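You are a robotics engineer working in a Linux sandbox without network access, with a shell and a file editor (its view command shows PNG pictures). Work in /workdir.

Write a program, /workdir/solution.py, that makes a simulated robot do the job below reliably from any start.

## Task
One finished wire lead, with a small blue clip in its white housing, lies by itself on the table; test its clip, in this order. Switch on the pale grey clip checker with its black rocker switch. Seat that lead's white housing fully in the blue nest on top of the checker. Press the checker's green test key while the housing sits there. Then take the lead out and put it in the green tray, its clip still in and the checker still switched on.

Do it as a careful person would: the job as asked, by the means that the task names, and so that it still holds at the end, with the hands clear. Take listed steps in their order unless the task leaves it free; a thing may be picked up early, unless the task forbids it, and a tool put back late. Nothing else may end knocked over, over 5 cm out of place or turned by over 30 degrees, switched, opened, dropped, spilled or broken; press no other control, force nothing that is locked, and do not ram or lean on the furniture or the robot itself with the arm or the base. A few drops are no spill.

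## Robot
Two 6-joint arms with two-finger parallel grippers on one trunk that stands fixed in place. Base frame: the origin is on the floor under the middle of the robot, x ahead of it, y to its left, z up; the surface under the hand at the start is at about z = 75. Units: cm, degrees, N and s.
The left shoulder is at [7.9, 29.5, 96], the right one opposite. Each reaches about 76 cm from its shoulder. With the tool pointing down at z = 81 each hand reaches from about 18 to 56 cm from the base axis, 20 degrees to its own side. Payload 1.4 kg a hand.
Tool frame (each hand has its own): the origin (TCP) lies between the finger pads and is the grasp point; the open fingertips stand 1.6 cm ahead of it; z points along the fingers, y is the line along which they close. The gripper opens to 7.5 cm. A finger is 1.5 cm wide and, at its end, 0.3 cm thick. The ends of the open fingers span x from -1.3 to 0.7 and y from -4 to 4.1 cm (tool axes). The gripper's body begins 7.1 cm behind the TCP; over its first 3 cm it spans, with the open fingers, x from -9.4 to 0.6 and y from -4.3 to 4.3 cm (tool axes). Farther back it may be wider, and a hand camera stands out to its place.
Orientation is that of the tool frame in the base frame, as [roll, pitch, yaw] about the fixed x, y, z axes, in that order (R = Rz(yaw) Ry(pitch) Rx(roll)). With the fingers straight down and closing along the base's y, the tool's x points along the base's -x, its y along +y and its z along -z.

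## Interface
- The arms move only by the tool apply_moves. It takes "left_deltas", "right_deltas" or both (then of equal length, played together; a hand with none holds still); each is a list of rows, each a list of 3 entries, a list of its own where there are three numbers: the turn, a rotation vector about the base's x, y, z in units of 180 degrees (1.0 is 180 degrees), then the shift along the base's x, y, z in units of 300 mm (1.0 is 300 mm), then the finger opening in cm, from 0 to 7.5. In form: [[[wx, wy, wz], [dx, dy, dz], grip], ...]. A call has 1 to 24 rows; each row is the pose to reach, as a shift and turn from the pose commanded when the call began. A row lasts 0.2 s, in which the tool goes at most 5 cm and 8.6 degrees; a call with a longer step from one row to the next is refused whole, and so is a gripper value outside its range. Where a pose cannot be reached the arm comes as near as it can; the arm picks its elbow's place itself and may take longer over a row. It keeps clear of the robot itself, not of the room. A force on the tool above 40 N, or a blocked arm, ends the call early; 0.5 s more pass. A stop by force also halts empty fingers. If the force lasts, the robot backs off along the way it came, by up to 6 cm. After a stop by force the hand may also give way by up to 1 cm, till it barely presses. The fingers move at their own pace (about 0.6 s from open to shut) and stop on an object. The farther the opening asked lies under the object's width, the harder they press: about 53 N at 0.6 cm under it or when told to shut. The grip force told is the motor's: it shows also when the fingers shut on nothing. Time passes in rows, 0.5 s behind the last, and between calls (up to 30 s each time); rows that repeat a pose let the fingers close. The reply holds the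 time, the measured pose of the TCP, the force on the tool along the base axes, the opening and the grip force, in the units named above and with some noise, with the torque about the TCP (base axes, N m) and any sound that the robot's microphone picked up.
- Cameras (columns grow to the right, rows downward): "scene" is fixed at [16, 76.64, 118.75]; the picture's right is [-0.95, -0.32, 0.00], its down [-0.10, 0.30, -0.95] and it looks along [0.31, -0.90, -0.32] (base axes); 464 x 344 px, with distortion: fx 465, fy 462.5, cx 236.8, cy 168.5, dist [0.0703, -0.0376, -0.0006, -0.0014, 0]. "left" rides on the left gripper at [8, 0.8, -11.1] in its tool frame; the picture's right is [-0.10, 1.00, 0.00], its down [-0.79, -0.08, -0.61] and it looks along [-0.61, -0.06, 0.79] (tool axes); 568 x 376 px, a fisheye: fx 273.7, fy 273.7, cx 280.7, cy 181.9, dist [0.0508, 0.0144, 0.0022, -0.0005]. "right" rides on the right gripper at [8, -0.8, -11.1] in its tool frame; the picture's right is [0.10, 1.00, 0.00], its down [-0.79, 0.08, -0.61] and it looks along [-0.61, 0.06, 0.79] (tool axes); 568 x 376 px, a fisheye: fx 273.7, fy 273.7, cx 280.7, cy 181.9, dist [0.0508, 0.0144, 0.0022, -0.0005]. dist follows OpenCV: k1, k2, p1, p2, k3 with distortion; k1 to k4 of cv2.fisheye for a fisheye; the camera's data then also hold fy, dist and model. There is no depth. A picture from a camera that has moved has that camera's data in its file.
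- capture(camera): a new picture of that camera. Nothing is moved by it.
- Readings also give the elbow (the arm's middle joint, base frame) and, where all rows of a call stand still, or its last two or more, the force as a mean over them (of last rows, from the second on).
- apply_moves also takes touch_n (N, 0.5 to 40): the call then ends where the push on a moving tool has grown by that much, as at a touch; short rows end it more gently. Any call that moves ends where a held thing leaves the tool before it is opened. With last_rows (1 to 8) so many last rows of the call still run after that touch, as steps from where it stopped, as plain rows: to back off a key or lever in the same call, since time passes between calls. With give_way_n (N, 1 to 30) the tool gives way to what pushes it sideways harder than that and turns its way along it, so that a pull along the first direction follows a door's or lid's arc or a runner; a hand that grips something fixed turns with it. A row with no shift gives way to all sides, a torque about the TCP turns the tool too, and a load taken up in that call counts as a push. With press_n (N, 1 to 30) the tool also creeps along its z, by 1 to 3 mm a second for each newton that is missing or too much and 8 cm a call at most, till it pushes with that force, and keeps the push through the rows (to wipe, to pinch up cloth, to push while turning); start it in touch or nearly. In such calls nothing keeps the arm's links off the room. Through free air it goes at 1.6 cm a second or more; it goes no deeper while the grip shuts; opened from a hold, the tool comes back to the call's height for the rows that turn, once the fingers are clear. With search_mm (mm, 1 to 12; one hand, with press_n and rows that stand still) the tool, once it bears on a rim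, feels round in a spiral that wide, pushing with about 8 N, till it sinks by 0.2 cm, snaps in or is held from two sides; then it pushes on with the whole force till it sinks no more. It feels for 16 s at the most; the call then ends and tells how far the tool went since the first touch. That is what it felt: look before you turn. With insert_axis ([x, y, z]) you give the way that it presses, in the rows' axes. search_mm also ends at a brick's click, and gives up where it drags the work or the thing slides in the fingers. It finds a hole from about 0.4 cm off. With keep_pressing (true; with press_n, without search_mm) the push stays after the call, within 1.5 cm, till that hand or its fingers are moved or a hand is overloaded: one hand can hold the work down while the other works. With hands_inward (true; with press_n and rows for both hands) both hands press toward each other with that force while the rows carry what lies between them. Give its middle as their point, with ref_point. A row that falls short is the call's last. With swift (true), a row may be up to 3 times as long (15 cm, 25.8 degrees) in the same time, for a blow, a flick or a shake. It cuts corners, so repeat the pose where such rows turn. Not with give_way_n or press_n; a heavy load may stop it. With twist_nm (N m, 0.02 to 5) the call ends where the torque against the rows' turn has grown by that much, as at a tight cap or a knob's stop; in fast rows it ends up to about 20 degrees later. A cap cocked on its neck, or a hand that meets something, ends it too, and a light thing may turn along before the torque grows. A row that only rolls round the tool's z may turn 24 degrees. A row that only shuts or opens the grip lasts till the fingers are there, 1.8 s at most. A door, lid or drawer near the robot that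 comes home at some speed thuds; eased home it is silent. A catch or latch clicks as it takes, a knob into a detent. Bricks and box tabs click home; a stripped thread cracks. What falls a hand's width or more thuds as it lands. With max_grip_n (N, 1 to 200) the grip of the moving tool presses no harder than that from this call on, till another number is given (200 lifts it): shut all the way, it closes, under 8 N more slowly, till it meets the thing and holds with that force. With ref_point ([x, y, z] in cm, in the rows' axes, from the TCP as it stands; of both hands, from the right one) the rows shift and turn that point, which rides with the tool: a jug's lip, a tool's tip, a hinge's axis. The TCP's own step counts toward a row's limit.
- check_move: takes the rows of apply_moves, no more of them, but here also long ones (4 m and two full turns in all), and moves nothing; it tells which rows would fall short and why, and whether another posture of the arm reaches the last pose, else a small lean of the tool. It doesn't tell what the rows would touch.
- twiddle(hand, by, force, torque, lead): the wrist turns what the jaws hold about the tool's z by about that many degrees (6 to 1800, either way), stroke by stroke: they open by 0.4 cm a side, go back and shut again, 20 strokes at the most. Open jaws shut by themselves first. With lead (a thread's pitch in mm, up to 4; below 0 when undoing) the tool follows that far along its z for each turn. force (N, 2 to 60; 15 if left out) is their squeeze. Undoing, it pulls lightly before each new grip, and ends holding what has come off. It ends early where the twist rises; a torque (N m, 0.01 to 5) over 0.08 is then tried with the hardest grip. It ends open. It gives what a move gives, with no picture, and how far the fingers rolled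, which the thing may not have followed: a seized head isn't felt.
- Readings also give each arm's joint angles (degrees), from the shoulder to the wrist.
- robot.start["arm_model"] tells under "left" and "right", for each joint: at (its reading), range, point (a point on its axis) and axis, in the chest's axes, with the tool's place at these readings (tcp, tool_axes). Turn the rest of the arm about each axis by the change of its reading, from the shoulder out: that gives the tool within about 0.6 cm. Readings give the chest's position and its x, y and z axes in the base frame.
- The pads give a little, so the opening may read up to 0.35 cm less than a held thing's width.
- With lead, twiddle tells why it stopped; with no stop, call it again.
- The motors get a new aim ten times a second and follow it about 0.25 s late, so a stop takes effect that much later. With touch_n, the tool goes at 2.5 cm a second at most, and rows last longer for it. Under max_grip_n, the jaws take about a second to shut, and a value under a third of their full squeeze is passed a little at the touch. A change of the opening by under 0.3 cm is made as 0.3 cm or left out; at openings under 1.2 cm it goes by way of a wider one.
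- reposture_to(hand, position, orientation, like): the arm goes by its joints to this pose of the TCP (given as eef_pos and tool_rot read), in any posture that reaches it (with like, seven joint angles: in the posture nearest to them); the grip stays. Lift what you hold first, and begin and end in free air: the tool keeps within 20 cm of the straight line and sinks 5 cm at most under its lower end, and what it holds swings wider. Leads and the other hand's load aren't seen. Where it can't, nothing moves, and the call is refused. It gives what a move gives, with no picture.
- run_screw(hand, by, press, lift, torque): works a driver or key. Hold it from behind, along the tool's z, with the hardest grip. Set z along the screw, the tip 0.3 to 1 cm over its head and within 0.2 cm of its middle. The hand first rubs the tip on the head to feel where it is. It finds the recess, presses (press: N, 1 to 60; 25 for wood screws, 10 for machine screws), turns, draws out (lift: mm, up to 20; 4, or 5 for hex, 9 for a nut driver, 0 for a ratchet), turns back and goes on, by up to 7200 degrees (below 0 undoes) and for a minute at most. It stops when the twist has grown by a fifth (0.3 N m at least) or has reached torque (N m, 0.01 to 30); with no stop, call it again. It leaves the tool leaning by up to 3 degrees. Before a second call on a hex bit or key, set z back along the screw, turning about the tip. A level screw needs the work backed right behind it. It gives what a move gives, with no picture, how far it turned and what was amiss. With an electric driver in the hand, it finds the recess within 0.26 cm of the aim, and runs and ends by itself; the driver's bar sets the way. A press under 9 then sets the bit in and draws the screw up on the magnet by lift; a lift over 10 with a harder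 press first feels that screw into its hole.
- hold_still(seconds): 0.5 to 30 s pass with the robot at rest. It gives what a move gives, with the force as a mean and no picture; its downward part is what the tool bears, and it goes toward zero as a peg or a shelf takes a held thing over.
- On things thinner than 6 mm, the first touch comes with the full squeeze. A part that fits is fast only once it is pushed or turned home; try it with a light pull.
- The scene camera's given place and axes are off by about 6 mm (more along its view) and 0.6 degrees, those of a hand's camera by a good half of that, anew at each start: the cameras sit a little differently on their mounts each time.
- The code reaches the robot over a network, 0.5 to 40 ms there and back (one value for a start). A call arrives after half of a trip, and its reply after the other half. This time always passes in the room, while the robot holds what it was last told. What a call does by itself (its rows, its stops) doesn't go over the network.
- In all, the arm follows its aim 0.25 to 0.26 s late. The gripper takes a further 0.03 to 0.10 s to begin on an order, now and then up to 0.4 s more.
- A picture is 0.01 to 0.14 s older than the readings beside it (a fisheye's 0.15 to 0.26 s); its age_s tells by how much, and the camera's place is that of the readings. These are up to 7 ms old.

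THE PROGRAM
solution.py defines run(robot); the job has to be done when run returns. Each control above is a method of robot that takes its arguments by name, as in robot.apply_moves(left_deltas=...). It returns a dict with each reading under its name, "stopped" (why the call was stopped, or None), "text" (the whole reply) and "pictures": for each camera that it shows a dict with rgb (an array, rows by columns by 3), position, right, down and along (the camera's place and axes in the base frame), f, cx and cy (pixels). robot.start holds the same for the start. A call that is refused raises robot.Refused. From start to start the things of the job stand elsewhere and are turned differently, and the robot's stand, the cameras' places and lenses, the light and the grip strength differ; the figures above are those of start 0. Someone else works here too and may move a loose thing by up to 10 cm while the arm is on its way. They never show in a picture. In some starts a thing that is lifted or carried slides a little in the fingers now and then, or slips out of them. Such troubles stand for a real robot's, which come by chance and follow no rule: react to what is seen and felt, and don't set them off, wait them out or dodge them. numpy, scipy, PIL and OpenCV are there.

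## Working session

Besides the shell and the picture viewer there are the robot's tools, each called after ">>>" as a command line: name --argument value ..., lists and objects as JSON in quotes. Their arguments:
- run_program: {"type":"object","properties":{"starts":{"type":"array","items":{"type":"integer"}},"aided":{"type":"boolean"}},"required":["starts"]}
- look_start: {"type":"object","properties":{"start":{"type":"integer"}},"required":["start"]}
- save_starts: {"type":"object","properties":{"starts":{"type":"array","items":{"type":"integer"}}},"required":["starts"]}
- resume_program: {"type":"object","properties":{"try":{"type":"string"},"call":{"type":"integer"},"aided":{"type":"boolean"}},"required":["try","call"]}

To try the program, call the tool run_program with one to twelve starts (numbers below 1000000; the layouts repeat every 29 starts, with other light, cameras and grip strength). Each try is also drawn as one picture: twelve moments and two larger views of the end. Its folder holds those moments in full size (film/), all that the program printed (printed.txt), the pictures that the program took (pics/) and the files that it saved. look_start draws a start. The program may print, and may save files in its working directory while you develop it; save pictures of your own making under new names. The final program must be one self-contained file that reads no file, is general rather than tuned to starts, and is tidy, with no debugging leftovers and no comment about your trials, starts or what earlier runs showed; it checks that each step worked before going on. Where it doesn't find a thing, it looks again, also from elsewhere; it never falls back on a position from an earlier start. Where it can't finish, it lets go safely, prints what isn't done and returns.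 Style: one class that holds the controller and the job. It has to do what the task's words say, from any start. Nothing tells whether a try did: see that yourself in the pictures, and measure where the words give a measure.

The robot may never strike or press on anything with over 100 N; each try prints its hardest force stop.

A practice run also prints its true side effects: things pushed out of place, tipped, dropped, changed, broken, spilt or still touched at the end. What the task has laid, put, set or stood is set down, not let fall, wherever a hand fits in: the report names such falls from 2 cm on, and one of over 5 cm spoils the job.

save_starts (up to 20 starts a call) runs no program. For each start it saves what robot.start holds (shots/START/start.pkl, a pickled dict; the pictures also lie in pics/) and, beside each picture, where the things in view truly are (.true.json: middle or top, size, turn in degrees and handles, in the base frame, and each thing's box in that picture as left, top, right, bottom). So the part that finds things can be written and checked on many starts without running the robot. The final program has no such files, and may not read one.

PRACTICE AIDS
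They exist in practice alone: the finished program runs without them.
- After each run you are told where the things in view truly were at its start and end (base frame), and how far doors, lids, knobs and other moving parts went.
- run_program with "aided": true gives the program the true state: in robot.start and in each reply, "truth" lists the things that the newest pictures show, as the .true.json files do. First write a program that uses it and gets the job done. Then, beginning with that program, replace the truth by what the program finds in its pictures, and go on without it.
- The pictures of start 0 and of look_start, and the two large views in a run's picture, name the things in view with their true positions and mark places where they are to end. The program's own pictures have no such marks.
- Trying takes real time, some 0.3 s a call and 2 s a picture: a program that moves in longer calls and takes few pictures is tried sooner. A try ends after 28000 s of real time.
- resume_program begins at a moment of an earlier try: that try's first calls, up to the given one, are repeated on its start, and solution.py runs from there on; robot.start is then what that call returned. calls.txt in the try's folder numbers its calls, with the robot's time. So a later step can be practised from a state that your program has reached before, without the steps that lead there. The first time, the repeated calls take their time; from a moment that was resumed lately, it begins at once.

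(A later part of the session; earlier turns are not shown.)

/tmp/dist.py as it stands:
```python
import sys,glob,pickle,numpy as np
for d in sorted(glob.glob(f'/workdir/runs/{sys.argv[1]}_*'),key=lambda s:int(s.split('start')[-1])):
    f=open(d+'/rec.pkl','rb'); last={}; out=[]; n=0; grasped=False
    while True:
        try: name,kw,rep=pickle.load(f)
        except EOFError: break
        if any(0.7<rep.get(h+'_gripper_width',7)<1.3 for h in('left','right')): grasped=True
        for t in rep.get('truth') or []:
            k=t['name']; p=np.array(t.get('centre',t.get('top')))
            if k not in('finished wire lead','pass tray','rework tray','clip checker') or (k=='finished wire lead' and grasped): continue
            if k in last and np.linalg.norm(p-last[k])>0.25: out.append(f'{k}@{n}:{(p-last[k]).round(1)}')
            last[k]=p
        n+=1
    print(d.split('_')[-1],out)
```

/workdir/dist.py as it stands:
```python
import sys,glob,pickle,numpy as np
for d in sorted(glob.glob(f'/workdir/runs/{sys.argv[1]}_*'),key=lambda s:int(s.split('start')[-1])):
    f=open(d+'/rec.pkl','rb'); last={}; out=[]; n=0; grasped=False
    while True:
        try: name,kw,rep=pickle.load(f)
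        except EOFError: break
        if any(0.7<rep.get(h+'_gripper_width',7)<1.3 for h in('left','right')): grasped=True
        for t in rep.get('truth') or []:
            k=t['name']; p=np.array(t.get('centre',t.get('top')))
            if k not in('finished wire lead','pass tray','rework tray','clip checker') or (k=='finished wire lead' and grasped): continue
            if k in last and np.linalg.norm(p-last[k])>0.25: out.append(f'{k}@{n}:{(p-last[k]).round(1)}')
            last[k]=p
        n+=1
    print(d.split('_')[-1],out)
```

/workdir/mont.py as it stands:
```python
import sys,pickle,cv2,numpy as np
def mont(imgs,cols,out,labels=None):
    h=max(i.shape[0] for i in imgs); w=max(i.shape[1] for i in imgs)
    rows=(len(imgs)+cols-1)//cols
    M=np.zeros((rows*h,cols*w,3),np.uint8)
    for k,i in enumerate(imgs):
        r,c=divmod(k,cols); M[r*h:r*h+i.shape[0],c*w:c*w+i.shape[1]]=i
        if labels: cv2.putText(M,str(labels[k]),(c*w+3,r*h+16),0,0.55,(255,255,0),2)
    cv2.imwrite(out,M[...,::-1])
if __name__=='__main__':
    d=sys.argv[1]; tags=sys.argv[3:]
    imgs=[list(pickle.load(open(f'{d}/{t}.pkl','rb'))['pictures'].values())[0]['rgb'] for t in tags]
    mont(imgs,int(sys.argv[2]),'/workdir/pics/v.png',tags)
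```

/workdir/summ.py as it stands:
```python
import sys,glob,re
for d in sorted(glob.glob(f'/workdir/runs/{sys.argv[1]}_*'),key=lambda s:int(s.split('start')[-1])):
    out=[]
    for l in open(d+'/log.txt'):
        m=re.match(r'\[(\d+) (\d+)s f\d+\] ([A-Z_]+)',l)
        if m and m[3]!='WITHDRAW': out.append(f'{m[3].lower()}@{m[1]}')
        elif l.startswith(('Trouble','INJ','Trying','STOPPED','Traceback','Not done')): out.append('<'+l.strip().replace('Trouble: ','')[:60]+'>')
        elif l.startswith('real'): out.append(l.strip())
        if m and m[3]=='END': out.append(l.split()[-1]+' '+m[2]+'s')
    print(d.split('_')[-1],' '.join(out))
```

>>> run_program --starts '[0,3,21,24,2,7,1,4,5,6,8]' --aided true

```text
start 0: the program ran to its end; ended at 287 s after 158 calls; force stops 0; side effects: none; picture: runs/025_start0/film.png
truly, at the start (base frame, cm): checker power switch middle [58.8, 5.3, 79.1], turned to -12.0 degrees (shut -12.0, open 12.0); finished wire lead middle [39.2, -3.0, 75.4], turned -90.0 degrees; checker nest top [62.7, 4.7, 79.4], turned -90.0 degrees; checker test key middle [58.8, 1.5, 79.4], slid to -0.0 (shut 0.0, open 0.3); pass tray middle [63.0, 17.2, 76.4], turned 17.0 degrees; rework tray middle [50.3, -2.7, 76.3], turned -90.0 degrees; flexible wire lead middle [57.5, 36.0, 78.3], turned 122.0 degrees; parts scale tare button middle [48.9, -26.4, 76.9], slid to -0.0 (shut 0.0, open 0.2); flexible wire lead middle [60.1, 36.0, 77.5], turned 135.0 degrees; banded lead hank middle [61.1, 39.2, 76.9], turned -90.0 degrees; parts scale middle [57.5, -20.9, 75.9], turned -90.0 degrees; clip checker middle [61.5, 1.5, 77.8], turned -90.0 degrees; flexible wire lead middle [54.1, 48.7, 75.4], turned 80.0 degrees
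truly, at the end (base frame, cm): checker power switch middle [58.8, 5.3, 79.1], turned to 12.0 degrees (shut -12.0, open 12.0); finished wire lead middle [57.2, 16.5, 76.0], turned 101.0 degrees; checker nest top [62.7, 4.7, 79.4], turned -90.0 degrees; checker test key middle [58.8, 1.5, 79.4], slid to -0.0 (shut 0.0, open 0.3); pass tray middle [63.0, 17.2, 76.4], turned 17.0 degrees; parts scale tare button middle [48.9, -26.4, 76.9], slid to -0.0 (shut 0.0, open 0.2); flexible wire lead middle [57.5, 36.0, 78.3], turned 122.0 degrees; banded lead hank middle [61.1, 39.2, 76.9], turned -90.0 degrees; flexible wire lead middle [60.1, 36.0, 77.5], turned 135.0 degrees; flexible wire lead middle [54.1, 48.7, 75.4], turned 80.0 degrees; parts scale middle [57.5, -20.9, 75.9], turned -90.0 degrees; retainer clip middle [57.4, 53.2, 75.2], turned 170.0 degrees; retainer clip middle [58.8, 52.4, 76.0], turned 62.0 degrees; retainer clip middle [58.3, 53.7, 76.2], turned -78.0 degrees; retainer clip middle [58.9, 52.2, 75.4], turned -26.0 degrees; retainer clip middle [59.3, 52.8, 76.4], turned -26.0 degrees
truly, parts that move: checker power switch turns from -12 (shut) to 12 (open) degrees: -12 at the start, -12 to 12 on the way, 12 at the end; checker test key slides from 0 (shut) to 3 (open) mm: -0 at the start, -0 to 3 on the way, -0 at the end; parts scale tare button slides from 0 (shut) to 2 (open) mm: -0 at the start, -0 to -0 on the way, -0 at the end

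start 3: the program ran to its end; ended at 260 s after 136 calls; force stops 0; side effects: none; picture: runs/025_start3/film.png
truly, at the start (base frame, cm): checker power switch middle [63.8, -4.7, 79.1], turned to -12.0 degrees (shut -12.0, open 12.0); finished wire lead middle [44.2, -13.0, 75.4], turned -90.0 degrees; checker nest top [67.7, -5.3, 79.4], turned -90.0 degrees; checker test key middle [63.8, -8.5, 79.4], slid to -0.0 (shut 0.0, open 0.3); pass tray middle [67.6, 10.5, 76.4], turned -66.0 degrees; rework tray middle [55.3, -12.7, 76.3], turned -90.0 degrees; flexible wire lead middle [62.5, 25.9, 78.3], turned 122.0 degrees; parts scale tare button middle [53.9, -36.4, 76.9], slid to -0.0 (shut 0.0, open 0.2); banded lead hank middle [66.1, 29.2, 76.9], turned -90.0 degrees; flexible wire lead middle [65.1, 26.0, 77.5], turned 135.0 degrees; flexible wire lead middle [59.1, 38.6, 75.4], turned 80.0 degrees; parts scale middle [62.5, -30.9, 75.9], turned -90.0 degrees
truly, at the end (base frame, cm): checker power switch middle [63.8, -4.7, 79.1], turned to 12.0 degrees (shut -12.0, open 12.0); finished wire lead middle [65.7, 16.5, 76.0], turned 25.0 degrees; checker nest top [67.7, -5.3, 79.4], turned -90.0 degrees; checker test key middle [63.8, -8.5, 79.4], slid to -0.0 (shut 0.0, open 0.3); pass tray middle [67.6, 10.5, 76.4], turned -66.0 degrees; parts scale tare button middle [53.9, -36.4, 76.9], slid to -0.0 (shut 0.0, open 0.2); flexible wire lead middle [59.1, 38.6, 75.4], turned 80.0 degrees; rework tray middle [55.3, -12.7, 76.3], turned -90.0 degrees; flexible wire lead middle [62.5, 25.9, 78.3], turned 122.0 degrees; parts scale middle [62.5, -30.9, 75.9], turned -90.0 degrees; banded lead hank middle [66.1, 29.2, 76.9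], turned -90.0 degrees; flexible wire lead middle [65.1, 26.0, 77.5], turned 135.0 degrees; retainer clip middle [62.4, 43.2, 75.2], turned 170.0 degrees; retainer clip middle [62.5, 45.4, 76.2], turned 101.0 degrees; retainer clip middle [63.3, 43.7, 76.2], turned -78.0 degrees; retainer clip middle [62.5, 45.0, 75.6], turned 127.0 degrees
truly, parts that move: checker power switch turns from -12 (shut) to 12 (open) degrees: -12 at the start, -12 to 12 on the way, 12 at the end; checker test key slides from 0 (shut) to 3 (open) mm: -0 at the start, -0 to 3 on the way, -0 at the end; parts scale tare button slides from 0 (shut) to 2 (open) mm: -0 at the start, -0 to -0 on the way, -0 at the end

start 21: the program ran to its end; ended at 264 s after 138 calls; force stops 0; side effects: none; picture: runs/025_start21/film.png
truly, at the start (base frame, cm): checker power switch middle [58.8, -4.7, 79.1], turned to -12.0 degrees (shut -12.0, open 12.0); finished wire lead middle [39.2, -13.0, 75.4], turned -90.0 degrees; checker nest top [62.7, -5.3, 79.4], turned -90.0 degrees; checker test key middle [58.8, -8.5, 79.4], slid to -0.0 (shut 0.0, open 0.3); pass tray middle [63.5, 7.2, 76.4], turned -167.0 degrees; rework tray middle [50.3, -12.7, 76.3], turned -90.0 degrees; parts scale tare button middle [48.9, -36.4, 76.9], slid to -0.0 (shut 0.0, open 0.2); clip checker middle [61.5, -8.5, 77.8], turned -90.0 degrees; parts scale middle [57.5, -30.9, 75.9], turned -90.0 degrees; flexible wire lead middle [57.5, 26.0, 78.3], turned 122.0 degrees; flexible wire lead middle [60.1, 26.0, 77.5], turned 135.0 degrees; banded lead hank middle [61.1, 29.2, 76.9], turned -90.0 degrees; flexible wire lead middle [67.8, -6.2, 75.4], turned -178.0 degrees
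truly, at the end (base frame, cm): checker power switch middle [58.8, -4.7, 79.1], turned to 12.0 degrees (shut -12.0, open 12.0); finished wire lead middle [58.7, 7.1, 75.9], turned 97.0 degrees; checker nest top [62.7, -5.3, 79.4], turned -90.0 degrees; checker test key middle [58.8, -8.5, 79.4], slid to -0.0 (shut 0.0, open 0.3); pass tray middle [63.5, 7.2, 76.4], turned -167.0 degrees; parts scale tare button middle [48.9, -36.4, 76.9], slid to -0.0 (shut 0.0, open 0.2); flexible wire lead middle [54.1, 38.6, 75.4], turned 80.0 degrees; flexible wire lead middle [57.5, 26.0, 78.3], turned 122.0 degrees; banded lead hank middle [61.1, 29.2, 76.9], turned -90.0 degrees; parts scale middle [57.5, -30.9, 75.9], turned -90.0 degrees; rework tray middle [50.3, -12.7, 76.3], turned -90.0 degrees; flexible wire lead middle [60.1, 26.0, 77.5], turned 135.0 degrees; retainer clip middle [57.4, 43.2, 75.2], turned 170.0 degrees; retainer clip middle [57.5, 45.4, 76.2], turned 101.0 degrees; retainer clip middle [58.3, 43.7, 76.2], turned -78.0 degrees; retainer clip middle [58.8, 42.4, 76.0], turned 62.0 degrees
truly, parts that move: checker power switch turns from -12 (shut) to 12 (open) degrees: -12 at the start, -12 to 12 on the way, 12 at the end; checker test key slides from 0 (shut) to 3 (open) mm: -0 at the start, -0 to 3 on the way, -0 at the end; parts scale tare button slides from 0 (shut) to 2 (open) mm: -0 at the start, -0 to -0 on the way, -0 at the end

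start 24: the program ran to its end; ended at 282 s after 161 calls; force stops 0; side effects: none; picture: runs/025_start24/film.png
truly, at the start (base frame, cm): checker power switch middle [63.8, 0.3, 79.1], turned to -12.0 degrees (shut -12.0, open 12.0); finished wire lead middle [44.2, -8.0, 75.4], turned -90.0 degrees; checker nest top [67.7, -0.3, 79.4], turned -90.0 degrees; checker test key middle [63.8, -3.5, 79.4], slid to -0.0 (shut 0.0, open 0.3); pass tray middle [59.3, 13.6, 76.3], turned -155.0 degrees; rework tray middle [55.3, -7.7, 76.3], turned -90.0 degrees; parts scale tare button middle [53.9, -31.4, 76.9], slid to -0.0 (shut 0.0, open 0.2); parts scale middle [62.5, -25.9, 75.9], turned -90.0 degrees; clip checker middle [66.5, -3.5, 77.8], turned -90.0 degrees
truly, at the end (base frame, cm): checker power switch middle [63.8, 0.3, 79.1], turned to 12.0 degrees (shut -12.0, open 12.0); finished wire lead middle [54.1, 11.7, 75.9], turned 119.0 degrees; checker nest top [67.7, -0.3, 79.4], turned -90.0 degrees; checker test key middle [63.8, -3.5, 79.4], slid to -0.0 (shut 0.0, open 0.3); pass tray middle [59.2, 13.5, 76.3], turned -154.0 degrees; parts scale tare button middle [53.9, -31.4, 76.9], slid to -0.0 (shut 0.0, open 0.2); flexible wire lead middle [62.5, 30.9, 78.3], turned 122.0 degrees; flexible wire lead middle [59.1, 43.6, 75.4], turned 80.0 degrees; banded lead hank middle [66.1, 34.2, 76.9], turned -90.0 degrees; parts scale middle [62.5, -25.9, 75.9], turned -90.0 degrees; rework tray middle [55.3, -7.7, 76.3], turned -90.0 degrees; flexible wire lead middle [65.1, 31.0, 77.5], turned 135.0 degrees
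truly, parts that move: checker power switch turns from -12 (shut) to 12 (open) degrees: -12 at the start, -12 to 12 on the way, 12 at the end; checker test key slides from 0 (shut) to 3 (open) mm: -0 at the start, -0 to 3 on the way, -0 at the end; parts scale tare button slides from 0 (shut) to 2 (open) mm: -0 at the start, -0 to -0 on the way, -0 at the end

start 2: the program ran to its end; ended at 531 s after 263 calls; force stops 0; side effects: none; picture: runs/025_start2/film.png
truly, at the start (base frame, cm): checker power switch middle [58.8, 0.3, 79.1], turned to -12.0 degrees (shut -12.0, open 12.0); finished wire lead middle [39.2, -8.0, 75.4], turned -90.0 degrees; checker nest top [62.7, -0.3, 79.4], turned -90.0 degrees; checker test key middle [58.8, -3.5, 79.4], slid to -0.0 (shut 0.0, open 0.3); pass tray middle [47.1, 14.4, 76.3], turned 27.0 degrees; rework tray middle [50.3, -7.7, 76.3], turned -90.0 degrees; parts scale tare button middle [48.9, -31.4, 76.9], slid to -0.0 (shut 0.0, open 0.2); flexible wire lead middle [57.5, 31.0, 78.3], turned 122.0 degrees; parts scale middle [57.5, -25.9, 75.9], turned -90.0 degrees; flexible wire lead middle [60.1, 31.0, 77.5], turned 135.0 degrees; banded lead hank middle [61.1, 34.2, 76.9], turned -90.0 degrees; clip checker middle [61.5, -3.5, 77.8], turned -90.0 degrees; flexible wire lead middle [54.1, 43.6, 75.4], turned 80.0 degrees
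truly, at the end (base frame, cm): checker power switch middle [58.8, 0.3, 79.1], turned to 12.0 degrees (shut -12.0, open 12.0); finished wire lead middle [25.9, -10.9, 75.7], turned 104.0 degrees; checker nest top [62.7, -0.3, 79.4], turned -90.0 degrees; checker test key middle [58.8, -3.5, 79.4], slid to -0.0 (shut 0.0, open 0.3); pass tray middle [47.1, 14.4, 76.3], turned 27.0 degrees; clip checker middle [61.5, -3.5, 77.8], turned -90.0 degrees; rework tray middle [50.3, -7.7, 76.3], turned -90.0 degrees; flexible wire lead middle [67.8, -1.2, 75.4], turned -178.0 degrees; flexible wire lead middle [57.5, 31.0, 78.3], turned 122.0 degrees; flexible wire lead middle [69.1, -1.8, 75.4], turned 179.0 degrees; parts scale middle [57.5, -25.9, 75.9], turned -90.0 degrees; flexible wire lead middle [70.4, -2.4, 75.4], turned 177.0 degrees; banded lead hank middle [61.1, 34.2, 76.9], turned -90.0 degrees; flexible wire lead middle [71.7, -3.0, 75.4], turned 175.0 degrees; flexible wire lead middle [54.1, 43.6, 75.4], turned 80.0 degrees; flexible wire lead middle [73.1, -1.2, 75.4], turned 173.0 degrees
truly, parts that move: checker power switch turns from -12 (shut) to 12 (open) degrees: -12 at the start, -12 to 12 on the way, 12 at the end; checker test key slides from 0 (shut) to 3 (open) mm: -0 at the start, -0 to -0 on the way, -0 at the end; parts scale tare button slides from 0 (shut) to 2 (open) mm: -0 at the start, -0 to -0 on the way, -0 at the end

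start 7: the program ran to its end; ended at 322 s after 172 calls; force stops 0; side effects: none; picture: runs/025_start7/film.png
truly, at the start (base frame, cm): checker power switch middle [58.8, 0.3, 79.1], turned to -12.0 degrees (shut -12.0, open 12.0); finished wire lead middle [39.2, -8.0, 75.4], turned -90.0 degrees; checker nest top [62.7, -0.3, 79.4], turned -90.0 degrees; checker test key middle [58.8, -3.5, 79.4], slid to -0.0 (shut 0.0, open 0.3); pass tray middle [37.7, 15.7, 76.3], turned -110.0 degrees; rework tray middle [50.3, -7.7, 76.3], turned -90.0 degrees; flexible wire lead middle [57.5, 31.0, 78.3], turned 122.0 degrees; flexible wire lead middle [60.1, 31.0, 77.5], turned 135.0 degrees; clip checker middle [61.5, -3.5, 77.8], turned -90.0 degrees; banded lead hank middle [61.1, 34.2, 76.9], turned -90.0 degrees; parts scale tare button middle [48.9, -31.4, 76.9], slid to -0.0 (shut 0.0, open 0.2); parts scale middle [57.5, -25.9, 75.9], turned -90.0 degrees
truly, at the end (base frame, cm): checker power switch middle [58.8, 0.3, 79.1], turned to 12.0 degrees (shut -12.0, open 12.0); finished wire lead middle [62.7, -0.3, 80.6], turned -90.0 degrees; checker nest top [62.7, -0.3, 79.4], turned -90.0 degrees; checker test key middle [58.8, -3.5, 79.4], slid to -0.0 (shut 0.0, open 0.3); pass tray middle [37.7, 15.7, 76.3], turned -110.0 degrees; clip checker middle [61.5, -3.5, 77.8], turned -90.0 degrees; rework tray middle [50.3, -7.7, 76.3], turned -90.0 degrees; flexible wire lead middle [67.8, -1.2, 75.4], turned -178.0 degrees; flexible wire lead middle [69.1, -1.8, 75.4], turned 179.0 degrees; flexible wire lead middle [70.4, -2.4, 75.4], turned 177.0 degrees; flexible wire lead middle [71.7, -3.0, 75.4], turned 175.0 degrees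; flexible wire lead middle [73.1, -1.2, 75.4], turned 173.0 degrees; parts scale middle [57.5, -25.9, 75.9], turned -90.0 degrees; insulating tape roll middle [80.0, -4.0, 76.3], turned -90.0 degrees; insulating tape roll middle [80.5, -10.7, 76.3], turned -90.0 degrees; parts scale tare button middle [48.9, -31.4, 76.9], slid to -0.0 (shut 0.0, open 0.2)
truly, parts that move: checker power switch turns from -12 (shut) to 12 (open) degrees: -12 at the start, -12 to 12 on the way, 12 at the end; checker test key slides from 0 (shut) to 3 (open) mm: -0 at the start, -0 to 3 on the way, -0 at the end; parts scale tare button slides from 0 (shut) to 2 (open) mm: -0 at the start, -0 to -0 on the way, -0 at the end

start 1: the program ran to its end; ended at 325 s after 164 calls; force stops 0; side effects: none; picture: runs/025_start1/film.png
truly, at the start (base frame, cm): checker power switch middle [53.8, -4.7, 79.1], turned to -12.0 degrees (shut -12.0, open 12.0); finished wire lead middle [34.2, -13.0, 75.4], turned -90.0 degrees; checker nest top [57.7, -5.3, 79.4], turned -90.0 degrees; checker test key middle [53.8, -8.5, 79.4], slid to -0.0 (shut 0.0, open 0.3); pass tray middle [56.1, 10.9, 76.3], turned 156.0 degrees; rework tray middle [45.3, -12.7, 76.3], turned -90.0 degrees; flexible wire lead middle [52.5, 26.0, 78.3], turned 122.0 degrees; parts scale tare button middle [43.9, -36.4, 76.9], slid to -0.0 (shut 0.0, open 0.2); clip checker middle [56.5, -8.5, 77.8], turned -90.0 degrees; flexible wire lead middle [55.1, 26.0, 77.5], turned 135.0 degrees; banded lead hank middle [56.1, 29.2, 76.9], turned -90.0 degrees; parts scale middle [52.5, -30.9, 75.9], turned -90.0 degrees; flexible wire lead middle [49.1, 38.7, 75.4], turned 80.0 degrees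; flexible wire lead middle [62.8, -6.2, 75.5], turned -178.0 degrees; flexible wire lead middle [64.1, -6.8, 75.4], turned 179.0 degrees; flexible wire lead middle [65.4, -7.4, 75.4], turned 177.0 degrees
truly, at the end (base frame, cm): checker power switch middle [53.8, -4.7, 79.1], turned to 12.0 degrees (shut -12.0, open 12.0); finished wire lead middle [57.7, -5.3, 80.6], turned -90.0 degrees; checker nest top [57.7, -5.3, 79.4], turned -90.0 degrees; checker test key middle [53.8, -8.5, 79.4], slid to -0.0 (shut 0.0, open 0.3); pass tray middle [56.1, 10.9, 76.3], turned 156.0 degrees; clip checker middle [56.5, -8.5, 77.8], turned -90.0 degrees; rework tray middle [45.3, -12.7, 76.3], turned -90.0 degrees; flexible wire lead middle [62.8, -6.2, 75.5], turned -178.0 degrees; flexible wire lead middle [64.1, -6.8, 75.4], turned 179.0 degrees; flexible wire lead middle [65.4, -7.4, 75.4], turned 177.0 degrees; flexible wire lead middle [66.7, -8.0, 75.4], turned 175.0 degrees; flexible wire lead middle [68.0, -6.2, 75.4], turned 173.0 degrees; parts scale middle [52.5, -30.9, 75.9], turned -90.0 degrees; insulating tape roll middle [75.0, -9.0, 76.3], turned -90.0 degrees; insulating tape roll middle [75.5, -15.7, 76.3], turned -90.0 degrees; smoky storage box middle [78.5, -16.5, 82.5], turned -90.0 degrees
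truly, parts that move: checker power switch turns from -12 (shut) to 12 (open) degrees: -12 at the start, -12 to 12 on the way, 12 at the end; checker test key slides from 0 (shut) to 3 (open) mm: -0 at the start, -0 to 3 on the way, -0 at the end; parts scale tare button slides from 0 (shut) to 2 (open) mm: -0 at the start, -0 to -0 on the way, -0 at the end

start 4: the program ran to its end; ended at 329 s after 191 calls; force stops 0; side effects: none; picture: runs/025_start4/film.png
truly, at the start (base frame, cm): checker power switch middle [58.8, 0.3, 79.1], turned to -12.0 degrees (shut -12.0, open 12.0); finished wire lead middle [39.2, -8.0, 75.4], turned -90.0 degrees; checker nest top [62.7, -0.3, 79.4], turned -90.0 degrees; checker test key middle [58.8, -3.5, 79.4], slid to -0.0 (shut 0.0, open 0.3); pass tray middle [40.7, 18.4, 76.3], turned -15.0 degrees; rework tray middle [50.3, -7.7, 76.3], turned -90.0 degrees; flexible wire lead middle [57.5, 31.0, 78.3], turned 122.0 degrees; flexible wire lead middle [60.1, 31.0, 77.5], turned 135.0 degrees; banded lead hank middle [61.1, 34.2, 76.9], turned -90.0 degrees; parts scale tare button middle [48.9, -31.4, 76.9], slid to -0.0 (shut 0.0, open 0.2); clip checker middle [61.5, -3.5, 77.8], turned -90.0 degrees; flexible wire lead middle [54.1, 43.6, 75.4], turned 80.0 degrees; parts scale middle [57.5, -25.9, 75.9], turned -90.0 degrees
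truly, at the end (base frame, cm): checker power switch middle [58.8, 0.3, 79.1], turned to 12.0 degrees (shut -12.0, open 12.0); finished wire lead middle [62.7, -0.3, 80.6], turned -90.0 degrees; checker nest top [62.7, -0.3, 79.4], turned -90.0 degrees; checker test key middle [58.8, -3.5, 79.4], slid to -0.0 (shut 0.0, open 0.3); pass tray middle [40.7, 18.4, 76.3], turned -15.0 degrees; clip checker middle [61.5, -3.5, 77.8], turned -90.0 degrees; rework tray middle [50.3, -7.7, 76.3], turned -90.0 degrees; flexible wire lead middle [67.8, -1.2, 75.4], turned -178.0 degrees; flexible wire lead middle [69.1, -1.8, 75.4], turned 179.0 degrees; flexible wire lead middle [70.4, -2.4, 75.4], turned 177.0 degrees; flexible wire lead middle [71.7, -3.0, 75.4], turned 175.0 degrees; flexible wire lead middle [73.1, -1.2, 75.4], turned 173.0 degrees; parts scale middle [57.5, -25.9, 75.9], turned -90.0 degrees; insulating tape roll middle [80.0, -4.0, 76.3], turned -90.0 degrees; insulating tape roll middle [80.5, -10.7, 76.3], turned -90.0 degrees; parts scale tare button middle [48.9, -31.4, 76.9], slid to -0.0 (shut 0.0, open 0.2)
truly, parts that move: checker power switch turns from -12 (shut) to 12 (open) degrees: -12 at the start, -12 to 12 on the way, 12 at the end; checker test key slides from 0 (shut) to 3 (open) mm: -0 at the start, -0 to 3 on the way, -0 at the end; parts scale tare button slides from 0 (shut) to 2 (open) mm: -0 at the start, -0 to -0 on the way, -0 at the end

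start 5: the program ran to its end; ended at 1250 s after 665 calls; force stops 0; side effects: none; picture: runs/025_start5/film.png
truly, at the start (base frame, cm): checker power switch middle [63.8, 0.3, 79.1], turned to -12.0 degrees (shut -12.0, open 12.0); finished wire lead middle [44.2, -8.0, 75.4], turned -90.0 degrees; checker nest top [67.7, -0.3, 79.4], turned -90.0 degrees; checker test key middle [63.8, -3.5, 79.4], slid to -0.0 (shut 0.0, open 0.3); pass tray middle [56.6, 15.0, 76.3], turned 127.0 degrees; rework tray middle [55.3, -7.7, 76.3], turned -90.0 degrees; parts scale tare button middle [53.9, -31.4, 76.9], slid to -0.0 (shut 0.0, open 0.2); parts scale middle [62.5, -25.9, 75.9], turned -90.0 degrees; clip checker middle [66.5, -3.5, 77.8], turned -90.0 degrees; flexible wire lead middle [62.5, 30.9, 78.3], turned 122.0 degrees; banded lead hank middle [66.1, 34.2, 76.9], turned -90.0 degrees; flexible wire lead middle [65.1, 31.0, 77.5], turned 135.0 degrees
truly, at the end (base frame, cm): checker power switch middle [63.8, 0.3, 79.1], turned to 12.0 degrees (shut -12.0, open 12.0); finished wire lead middle [32.3, -9.7, 75.5], turned 100.0 degrees; checker nest top [67.7, -0.3, 79.4], turned -90.0 degrees; checker test key middle [63.8, -3.5, 79.4], slid to -0.0 (shut 0.0, open 0.3); pass tray middle [56.6, 15.0, 76.3], turned 127.0 degrees; parts scale tare button middle [53.9, -31.4, 76.9], slid to -0.0 (shut 0.0, open 0.2); flexible wire lead middle [62.5, 30.9, 78.3], turned 122.0 degrees; banded lead hank middle [66.1, 34.2, 76.9], turned -90.0 degrees; parts scale middle [62.5, -25.9, 75.9], turned -90.0 degrees; rework tray middle [55.3, -7.7, 76.3], turned -90.0 degrees; flexible wire lead middle [65.1, 31.0, 77.5], turned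 135.0 degrees
truly, parts that move: checker power switch turns from -12 (shut) to 12 (open) degrees: -12 at the start, -12 to 12 on the way, 12 at the end; checker test key slides from 0 (shut) to 3 (open) mm: -0 at the start, -0 to -0 on the way, -0 at the end; parts scale tare button slides from 0 (shut) to 2 (open) mm: -0 at the start, -0 to -0 on the way, -0 at the end

start 6: the program ran to its end; ended at 332 s after 168 calls; force stops 0; side effects: none; picture: runs/025_start6/film.png
truly, at the start (base frame, cm): checker power switch middle [58.8, 0.3, 79.1], turned to -12.0 degrees (shut -12.0, open 12.0); finished wire lead middle [39.2, -8.0, 75.4], turned -90.0 degrees; checker nest top [62.7, -0.3, 79.4], turned -90.0 degrees; checker test key middle [58.8, -3.5, 79.4], slid to -0.0 (shut 0.0, open 0.3); pass tray middle [38.1, 11.1, 76.3], turned 103.0 degrees; rework tray middle [50.3, -7.7, 76.3], turned -90.0 degrees; flexible wire lead middle [57.5, 31.0, 78.3], turned 122.0 degrees; parts scale tare button middle [48.9, -31.4, 76.9], slid to -0.0 (shut 0.0, open 0.2); clip checker middle [61.5, -3.5, 77.8], turned -90.0 degrees; flexible wire lead middle [60.1, 31.0, 77.5], turned 135.0 degrees; banded lead hank middle [61.1, 34.2, 76.9], turned -90.0 degrees; parts scale middle [57.5, -25.9, 75.9], turned -90.0 degrees
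truly, at the end (base frame, cm): checker power switch middle [58.8, 0.3, 79.1], turned to 12.0 degrees (shut -12.0, open 12.0); finished wire lead middle [62.7, -0.3, 80.6], turned -90.0 degrees; checker nest top [62.7, -0.3, 79.4], turned -90.0 degrees; checker test key middle [58.8, -3.5, 79.4], slid to -0.0 (shut 0.0, open 0.3); pass tray middle [45.2, 12.4, 76.3], turned 103.0 degrees; clip checker middle [61.5, -3.5, 77.8], turned -90.0 degrees; rework tray middle [50.3, -7.7, 76.3], turned -90.0 degrees; flexible wire lead middle [67.8, -1.2, 75.4], turned -178.0 degrees; flexible wire lead middle [69.1, -1.8, 75.4], turned 179.0 degrees; flexible wire lead middle [70.4, -2.4, 75.4], turned 177.0 degrees; flexible wire lead middle [71.7, -3.0, 75.4], turned 175.0 degrees; flexible wire lead middle [73.1, -1.2, 75.4], turned 173.0 degrees; parts scale middle [57.5, -25.9, 75.9], turned -90.0 degrees; insulating tape roll middle [80.0, -4.0, 76.3], turned -90.0 degrees; insulating tape roll middle [80.5, -10.7, 76.3], turned -90.0 degrees; parts scale tare button middle [48.9, -31.4, 76.9], slid to -0.0 (shut 0.0, open 0.2)
truly, parts that move: checker power switch turns from -12 (shut) to 12 (open) degrees: -12 at the start, -12 to 12 on the way, 12 at the end; checker test key slides from 0 (shut) to 3 (open) mm: -0 at the start, -0 to 3 on the way, -0 at the end; parts scale tare button slides from 0 (shut) to 2 (open) mm: -0 at the start, -0 to -0 on the way, -0 at the end

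start 8: the program ran to its end; ended at 346 s after 182 calls; force stops 0; side effects: none; picture: runs/025_start8/film.png
truly, at the start (base frame, cm): checker power switch middle [58.8, 5.3, 79.1], turned to -12.0 degrees (shut -12.0, open 12.0); finished wire lead middle [39.2, -3.0, 75.4], turned -90.0 degrees; checker nest top [62.7, 4.7, 79.4], turned -90.0 degrees; checker test key middle [58.8, 1.5, 79.4], slid to -0.0 (shut 0.0, open 0.3); pass tray middle [49.8, 17.6, 76.3], turned -168.0 degrees; rework tray middle [50.3, -2.7, 76.3], turned -90.0 degrees; parts scale tare button middle [48.9, -26.4, 76.9], slid to -0.0 (shut 0.0, open 0.2); parts scale middle [57.5, -20.9, 75.9], turned -90.0 degrees; flexible wire lead middle [57.5, 36.0, 78.3], turned 122.0 degrees; clip checker middle [61.5, 1.5, 77.8], turned -90.0 degrees; flexible wire lead middle [60.1, 36.0, 77.5], turned 135.0 degrees; banded lead hank middle [61.1, 39.2, 76.9], turned -90.0 degrees
truly, at the end (base frame, cm): checker power switch middle [58.8, 5.3, 79.1], turned to 12.0 degrees (shut -12.0, open 12.0); finished wire lead middle [62.7, 4.7, 80.6], turned -90.0 degrees; checker nest top [62.7, 4.7, 79.4], turned -90.0 degrees; checker test key middle [58.8, 1.5, 79.4], slid to -0.0 (shut 0.0, open 0.3); pass tray middle [49.8, 17.6, 76.3], turned -168.0 degrees; clip checker middle [61.5, 1.5, 77.8], turned -90.0 degrees; rework tray middle [50.3, -2.7, 76.3], turned -90.0 degrees; flexible wire lead middle [67.8, 3.8, 75.4], turned -178.0 degrees; flexible wire lead middle [69.1, 3.2, 75.4], turned 179.0 degrees; flexible wire lead middle [70.4, 2.6, 75.4], turned 177.0 degrees; flexible wire lead middle [71.7, 2.0, 75.4], turned 175.0 degrees; flexible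 wire lead middle [73.1, 3.8, 75.4], turned 173.0 degrees; parts scale middle [57.5, -20.9, 75.9], turned -90.0 degrees; insulating tape roll middle [80.0, 1.0, 76.3], turned -90.0 degrees; insulating tape roll middle [80.5, -5.7, 76.3], turned -90.0 degrees; parts scale tare button middle [48.9, -26.4, 76.9], slid to -0.0 (shut 0.0, open 0.2)
truly, parts that move: checker power switch turns from -12 (shut) to 12 (open) degrees: -12 at the start, -12 to 12 on the way, 12 at the end; checker test key slides from 0 (shut) to 3 (open) mm: -0 at the start, -0 to 3 on the way, -0 at the end; parts scale tare button slides from 0 (shut) to 2 (open) mm: -0 at the start, -0 to -0 on the way, -0 at the end
```

```bash
cd /workdir; python3 summ.py 025 | cut -c1-700; python3 dist.py 025 | cut -c1-300; for s in 7 1 4 6 8; do echo == $s; grep -E "pushed|LIFT|Trouble|SEAT|INJ" runs/025_start$s/log.txt | sed -n '/INJ/,/SEAT/p' | cut -c1-110; done
```

```text
start0 survey@37 switch_on@47 pick_up@68 hand_over@83 seat@101 test@111 lift_out@120 take_out@122 hand_over@144 put_in_tray@144 put_in_tray@157 end@158 True 287s real time 643
start1 survey@36 switch_on@47 pick_up@60 hand_over@71 <INJ hand_over turned> set_aside@79 pick_up@93 hand_over@105 set_aside@114 pick_up@129 hand_over@143 seat@154 test@164 <INJ test stop> end@164 False 325s real time 668
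start2 survey@34 switch_on@44 pick_up@59 <INJ sight_held slip> <the housing slipped out of the fingers> set_aside@77 pick_up@91 <the fingers missed the housing> <the housing is not to be seen in the fingers> set_aside@131 survey@169 <the lead is no longer where it was> <the lead is no longer where it was> <the lead is no longer where it was> <the sightings of the checker disagree> <the right arm cannot reach> <row 1 steps farther than a row can; nothing moved> <row 1 steps farther than a row can; nothing moved> <the right arm cannot reach> <row 1 steps farther than a row can; nothing moved> <row 1 steps farther than a row can; nothing moved> <the right arm cannot reach> <row 1 steps farther 
start3 survey@34 switch_on@44 pick_up@60 hand_over@73 seat@84 test@94 lift_out@103 take_out@105 hand_over@122 put_in_tray@122 put_in_tray@135 end@136 True 260s real time 582
start4 survey@32 switch_on@42 pick_up@61 hand_over@79 <INJ hand_over turned> set_aside@87 pick_up@111 hand_over@124 set_aside@132 pick_up@146 hand_over@165 seat@181 test@191 <INJ test stop> end@191 False 329s real time 672
start5 survey@35 switch_on@46 pick_up@76 hand_over@90 <INJ hand_over turned> set_aside@98 pick_up@114 <the fingers missed the housing> <the fingers missed the housing> <the fingers missed the housing> set_aside@176 survey@207 pick_up@226 <the fingers missed the housing> <the fingers missed the housing> <the fingers missed the housing> set_aside@287 survey@320 pick_up@357 hand_over@375 set_aside@383 pick_up@401 hand_over@415 set_aside@424 pick_up@449 set_aside@455 pick_up@477 hand_over@490 set_aside@499 pick_up@516 hand_over@531 set_aside@541 pick_up@559 hand_over@572 set_aside@581 pick_up@604 <the fingers missed the housing> <the fingers missed the housing> <the housing is not to be seen in 
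start6 survey@36 switch_on@48 pick_up@61 hand_over@73 <INJ hand_over turned> set_aside@81 pick_up@94 hand_over@113 set_aside@121 pick_up@134 hand_over@146 seat@157 test@168 <INJ test stop> end@168 False 332s real time 675
start7 survey@34 switch_on@44 pick_up@58 hand_over@70 <INJ hand_over turned> set_aside@80 pick_up@94 hand_over@112 set_aside@120 pick_up@133 hand_over@149 seat@160 test@172 <INJ test stop> end@172 False 322s real time 702
start8 survey@40 switch_on@51 pick_up@63 hand_over@77 <INJ hand_over turned> <INJ hand_over norock> set_aside@85 pick_up@110 hand_over@123 set_aside@131 pick_up@145 hand_over@157 seat@172 test@182 <INJ test stop> end@182 False 346s real time 744
start21 survey@35 switch_on@45 pick_up@57 hand_over@70 seat@82 test@97 lift_out@107 take_out@109 hand_over@124 put_in_tray@124 put_in_tray@137 end@138 True 264s real time 621
start24 survey@36 switch_on@53 pick_up@75 hand_over@89 seat@101 test@112 lift_out@128 take_out@130 hand_over@147 put_in_tray@147 put_in_tray@160 end@161 True 282s real time 647
start0 []
start1 []
start2 []
start3 []
start4 []
start5 []
start6 ['pass tray@82:[7.1 1.3 0. ]']
start7 []
start8 []
start21 []
start24 []
== 7
INJ hand_over turned
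[77 162s f27]   pushed [39.64 -5.51 76.09] [0.3, -2.1, 3.8]
[91 185s f34]   pushed [38.69 -4.81 75.04] [0.5, 1.0, 5.4]
[117 233s f38]   pushed [39.76 -5.6  76.03] [0.5, -3.6, 3.4]
[130 255s f41]   pushed [39.14 -5.6  75.04] [2.5, 2.1, 4.8]
[156 300s f48]   pushed [ 0.25 -0.19 -0.16] [-8.1, 3.6, 2.3]
[157 303s f48]   pushed [ 0.15  0.28 -1.41] [4.2, -4.3, 2.6]
[158 305s f48]   pushed [ 0.09  0.01 -1.41] [-11.1, 7.7, 3.1]
[160 309s f48] SEAT {'power'} ([62.7, -0.3, 80.6], -90.0, 1, None)
INJ test stop
== 1
INJ hand_over turned
[76 169s f27]   pushed [ 34.93 -10.2   76.29] [-1.7, -0.3, 5.4]
[90 192s f34]   pushed [33.97 -9.89 75.08] [-1.2, -2.0, 7.6]
[111 236s f38]   pushed [ 35.4  -13.81  76.28] [-2.1, -0.4, 5.6]
[126 260s f42]   pushed [ 34.69 -13.57  75.05] [-0.2, 0.0, 8.2]
[150 304s f49]   pushed [ 0.37 -0.26 -0.14] [-5.5, 2.7, 2.3]
[151 306s f49]   pushed [ 0.27  0.07 -1.24] [3.0, -3.2, 1.0]
[152 309s f49]   pushed [ 0.28 -0.05 -1.27] [1.1, -2.0, -0.1]
[154 313s f49] SEAT {'power'} ([57.7, -5.3, 80.6], -90.0, 0, None)
INJ test stop
== 4
INJ hand_over turned
[84 158s f26]   pushed [39.76 -5.63 75.69] [3.5, -5.6, 3.4]
[97 181s f33]   pushed [38.54 -5.62 75.03] [-2.6, -2.4, 5.3]
[101 184s f35]   pushed [39.19 -5.32 75.04] [-1.7, -0.9, 5.3]
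[108 190s f37]   pushed [38.96 -5.42 75.04] [-3.9, -3.0, 5.9]
[129 235s f41]   pushed [39.81 -5.8  75.78] [1.3, -4.1, 2.6]
[143 257s f44]   pushed [39.03 -6.14 75.03] [-3.3, -1.2, 5.6]
[177 308s f51]   pushed [ 0.3  -0.24 -0.12] [-7.2, 2.8, 3.0]
[178 311s f51]   pushed [ 0.18  0.2  -1.29] [0.1, -0.4, 2.6]
[179 313s f51]   pushed [ 0.11 -0.15 -1.21] [4.8, -3.0, 0.1]
[181 317s f51] SEAT {'power'} ([62.7, -0.3, 80.6], -90.0, 0, None)
INJ test stop
== 6
INJ hand_over turned
[78 172s f27]   pushed [40.08 -5.53 75.21] [0.2, 0.6, 2.9]
[91 195s f34]   pushed [39.73 -5.39 75.25] [-2.8, -2.2, 5.3]
[118 244s f38]   pushed [40.02 -5.59 75.58] [-0.5, 3.4, 3.7]
[131 267s f41]   pushed [39.64 -5.53 75.24] [-0.9, 0.1, 6.8]
[153 310s f48]   pushed [ 0.29 -0.17 -0.11] [-7.6, 3.3, 2.9]
[154 313s f48]   pushed [ 0.2   0.22 -1.11] [1.6, -1.8, 2.6]
[155 315s f48]   pushed [ 0.18 -0.03 -1.27] [-3.7, 2.8, 0.3]
[157 319s f48] SEAT {'power'} ([62.7, -0.3, 80.6], -90.0, 0, None)
INJ test stop
== 8
INJ hand_over turned
INJ hand_over norock
[82 181s f32]   pushed [39.65 -1.28 75.97] [-1.4, -0.3, 4.1]
[97 205s f39]   pushed [39.16 -1.28 75.23] [2.7, 3.5, 6.6]
[107 214s f41]   pushed [38.88 -1.46 75.25] [-0.8, -0.7, 5.2]
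[128 257s f45]   pushed [39.59 -1.36 75.88] [0.6, -0.1, 4.1]
[142 280s f48]   pushed [38.92 -1.48 75.22] [-3.4, -1.5, 6.3]
[168 326s f55]   pushed [ 0.33 -0.36 -0.1 ] [-6.9, 2.4, 2.8]
[169 329s f55]   pushed [ 0.22  0.16 -1.07] [1.4, -1.4, 1.9]
[170 331s f55]   pushed [ 0.15 -0.21 -1.22] [0.4, 0.5, -0.2]
[172 335s f55] SEAT {'power'} ([62.7, 4.7, 80.6], -90.0, 0, None)
INJ test stop
```

```bash
cd /workdir && sed -n '/INJ/,$p' runs/025_start2/log.txt | grep -v -E "WITHDRAW|checker \[" | cut -c1-150 | head -42; echo; sed -n '/INJ/,$p' runs/025_start5/log.txt | grep -v -E "WITHDRAW|checker \[|settled|meeting" | cut -c1-150 | head -24
```

```text
INJ sight_held slip
Trouble: the housing slipped out of the fingers
[71 157s f26]   laying right 17.0 [ 6.26 -1.37 -0.07] [ 13.6 -16.3  -8.6]
[73 162s f26]   settled [-0.14 -0.16 -0.12]
[74 164s f26]   pushed [38.27 -9.82 75.81] [-2.7, -0.6, 2.7]
[77 168s f26] SET_ASIDE {'power'} ([36.3, 4.4, 75.6], -176.0, 85, None)
[79 170s f30]   found lead [34.99  4.02 75.39] [-180.     0.   -97.2]
[79 170s f30]   picking right [1.09 0.   1.3 ] [180.  15.  -0.]
[87 182s f34]   settled [-0.05  0.02 -0.05]
[88 183s f34]   pushed [35.26  3.5  75.16] [-3.4, -3.6, 5.5]
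[90 185s f36]   grasped right 0.99 [1.19 0.   0.38] ([36.2, 4.4, 75.6], -174.0, 83, None)
[91 187s f36] PICK_UP {'power'} ([36.3, 4.4, 83.4], -175.0, 83, None)
[91 187s f36]   meeting_place [ 36.   0. 101.] [-140.   70.  -60.]
[96 201s f37]   held [ 0.78  0.38 -0.69  0.31 -0.03 -0.31] ([36.8, 0.2, 100.2], 175.0, 15, None)
[98 202s f38]   held [-0.02 -0.03  0.26  0.42 -0.12 -0.34] ([36.8, 0.2, 100.2], 175.0, 15, None)
[103 206s f38]   settled [-0.07  0.05 -0.03]
Trouble: the fingers missed the housing
[111 230s f38]   meeting_place [ 36.   0. 101.] [-140.   70.  -60.]
[117 244s f39]   held [ 0.13 -0.83  0.09 -0.09 -0.02 -0.54] ([37.0, 0.2, 99.9], 175.0, 15, None)
Trouble: the housing is not to be seen in the fingers
[125 262s f40]   laying right 5.0 [-6.25 -1.67 -0.29] [-179.1  -10.  -171.4]
[127 267s f40]   settled [-0.13 -0.12 -0.14]
[128 269s f40]   pushed [ 23.68 -11.18  75.9 ] [1.5, 1.8, 1.2]
[131 273s f40] SET_ASIDE {'power'} ([25.9, -10.9, 75.7], 104.0, 103, None)
[136 283s f45]   found checker 
[148 312s f50]   calibrated left [-0.   -0.33 -0.08  0.66  1.7  -0.49] [-0.    0.   -0.22] [  7.84   0.56 -10.79] 0.98 2.3
[150 317s f51]   found green tray [47.   14.97 76.23] [ 0.   0.  27.7]
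[169 375s f65]   calibrated right [-2.3  -0.22 -0.23  6.22 -0.81 -1.53] [ 0.23  0.31 -0.6 ] [  8.06  -0.72 -11.25] 0.93 4.9
[169 375s f65] SURVEY {'power'} ([25.9, -10.9, 75.7], 104.0, 103, None)
[171 380s f69]   found lead [ 24.34 -11.37  75.39] [-180.     0.  -167.3]
[171 380s f69]   picking right [1.09 0.   1.3 ] [180.  15.  -0.]
[184 396s f73]   settled [0.07 0.02 1.3 ]
[185 397s f73]   pushed [ 23.54 -11.34  76.89] [0.1, 0.2, 1.1]
Trouble: the lead is no longer where it was
[191 406s f79]   found lead [ 24.4  -11.55  75.39] [-180.     0.  -166.7]
[191 406s f79]   picking right [1.09 0.   1.3 ] [180.  15.  -0.]
[203 423s f83]   settled [0.47 0.32 2.49]
[204 425s f83]   pushed [ 23.34 -11.53  76.93] [-1.8, -1.7, 2.0]
Trouble: the lead is no longer where it was
[210 434s f88]   found lead [ 24.35 -11.43  75.39] [ 180.     0.  -164.7]
[210 434s f88]   picking right [1.09 0.   1.3 ] [180.  15.  -0.]
[222 451s f92]   settled [0.5  0.47 2.47]

INJ hand_over turned
[90 163s f34]   laying right 15.0 [-6.33  1.46 -0.19] [178.6  14.9 160.5]
[95 178s f34]   pushed [31.16 -7.29 75.35] [-0.1, -0.9, 2.6]
[98 182s f34] SET_ASIDE {'power'} ([31.6, -7.0, 75.5], -110.0, 90, None)
[101 189s f37]   found lead [32.53 -8.25 75.4 ] [180.    0.  157.8]
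[101 189s f37]   picking left [1.09 0.   1.3 ] [180.  15.  -0.]
[107 197s f41]   pushed [31.55 -7.76 75.52] [-1.6, 0.2, 7.5]
[111 201s f43]   pushed [31.34 -7.6  75.53] [-2.4, 1.7, 4.5]
[113 203s f45]   grasped left 0.99 [1.09 0.   0.41] ([31.6, -7.1, 75.5], -111.0, 87, None)
[114 205s f45] PICK_UP {'power'} ([31.4, -7.0, 83.1], -111.0, 88, None)
[120 220s f46]   held [ 0.51 -0.83  0.94 -0.29 -0.38 -0.69] ([34.3, 0.9, 100.8], -172.0, 19, None)
[122 222s f47]   held [ 0.2   0.05 -1.25 -0.36 -0.01 -0.06] ([34.3, 0.9, 100.8], -172.0, 19, None)
Trouble: the fingers missed the housing
[139 262s f48]   held [ 0.65 -0.63  0.33 -0.67 -0.37 -0.6 ] ([34.6, 1.1, 100.0], -171.0, 19, None)
[141 264s f49]   held [-0.05 -0.01 -0.82 -0.43  0.    2.16] ([34.6, 1.1, 100.0], -171.0, 19, None)
Trouble: the fingers missed the housing
[157 304s f50]   held [ 0.84 -0.65 -0.45 -0.38  0.07  0.85] ([34.5, 1.1, 100.2], -171.0, 19, None)
[159 306s f51]   held [-0.22  0.07 -0.17 -0.35 -0.12  0.57] ([34.5, 1.1, 100.2], -171.0, 19, None)
Trouble: the fingers missed the housing
[169 331s f51]   laying left 3.0 [-6.24 -1.66 -0.39] [-179.5   -5.  -171.4]
[173 340s f51]   pushed [ 31.55 -10.98  76.1 ] [4.3, -4.7, 5.3]
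[176 344s f51] SET_ASIDE {'power'} ([32.0, -9.5, 75.4], -80.0, 92, None)
[178 347s f52]   found checker 
[190 375s f57]   calibrated left [-0.    0.03  0.43 -3.23 -0.34 -2.99] [ 0.   -0.    0.36] [  8.35   0.96 -10.97] 1.0 4.1
```

```bash
cd /workdir && python3 - <<'E'
import cv2,sys
from mont import mont
fs=[f'runs/025_start2/fits/{i:03d}.png' for i in (36,37,38,39)]+[f'runs/025_start5/fits/{i:03d}.png' for i in (45,46,47,48,32,33)]
mont([cv2.imread(f)[...,::-1] for f in fs],5,'pics/v.png')
E
grep -n -B12 -A3 "row 1 steps" runs/025_start2/log.txt | head -30 | cut -c1-170
```

```text
71-[210 434s f88]   picking right [1.09 0.   1.3 ] [180.  15.  -0.]
72-[222 451s f92]   settled [0.5  0.47 2.47]
73-[223 452s f92]   pushed [ 23.64 -11.31  76.86] [0.5, 1.1, 0.3]
74-Trouble: the lead is no longer where it was
75-[224 452s f94] WITHDRAW {'power'} ([25.9, -10.9, 75.7], 104.0, 103, None)
76-[226 456s f94] WITHDRAW {'power'} ([25.9, -10.9, 75.7], 104.0, 103, None)
77-[231 466s f99]   found checker 
78-[243 493s f104]   calibrated left [-0.   -0.29  0.11  0.48  1.9  -0.26] [ 0.    0.   -0.12] [  7.84   0.56 -10.79] 0.98 2.8
79-[245 499s f105]   found green tray [46.99 15.2  76.26] [ 0.   0.  28.4]
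80-Trouble: the sightings of the checker disagree
81-[257 529s f113] WITHDRAW {'power'} ([25.9, -10.9, 75.7], 104.0, 103, None)
82-Trouble: the right arm cannot reach
83:Trouble: row 1 steps farther than a row can; nothing moved
84:Trouble: row 1 steps farther than a row can; nothing moved
85-[257 529s f113] WITHDRAW {'power'} ([25.9, -10.9, 75.7], 104.0, 103, None)
86-Trouble: the right arm cannot reach
87:Trouble: row 1 steps farther than a row can; nothing moved
88:Trouble: row 1 steps farther than a row can; nothing moved
89-[257 529s f113] WITHDRAW {'power'} ([25.9, -10.9, 75.7], 104.0, 103, None)
90-Trouble: the right arm cannot reach
91:Trouble: row 1 steps farther than a row can; nothing moved
92:Trouble: row 1 steps farther than a row can; nothing moved
93-Not done: seat the housing; get a pass from the test key; put the lead in the green tray
94-[257 529s f113] END False
95-real time 1543
```

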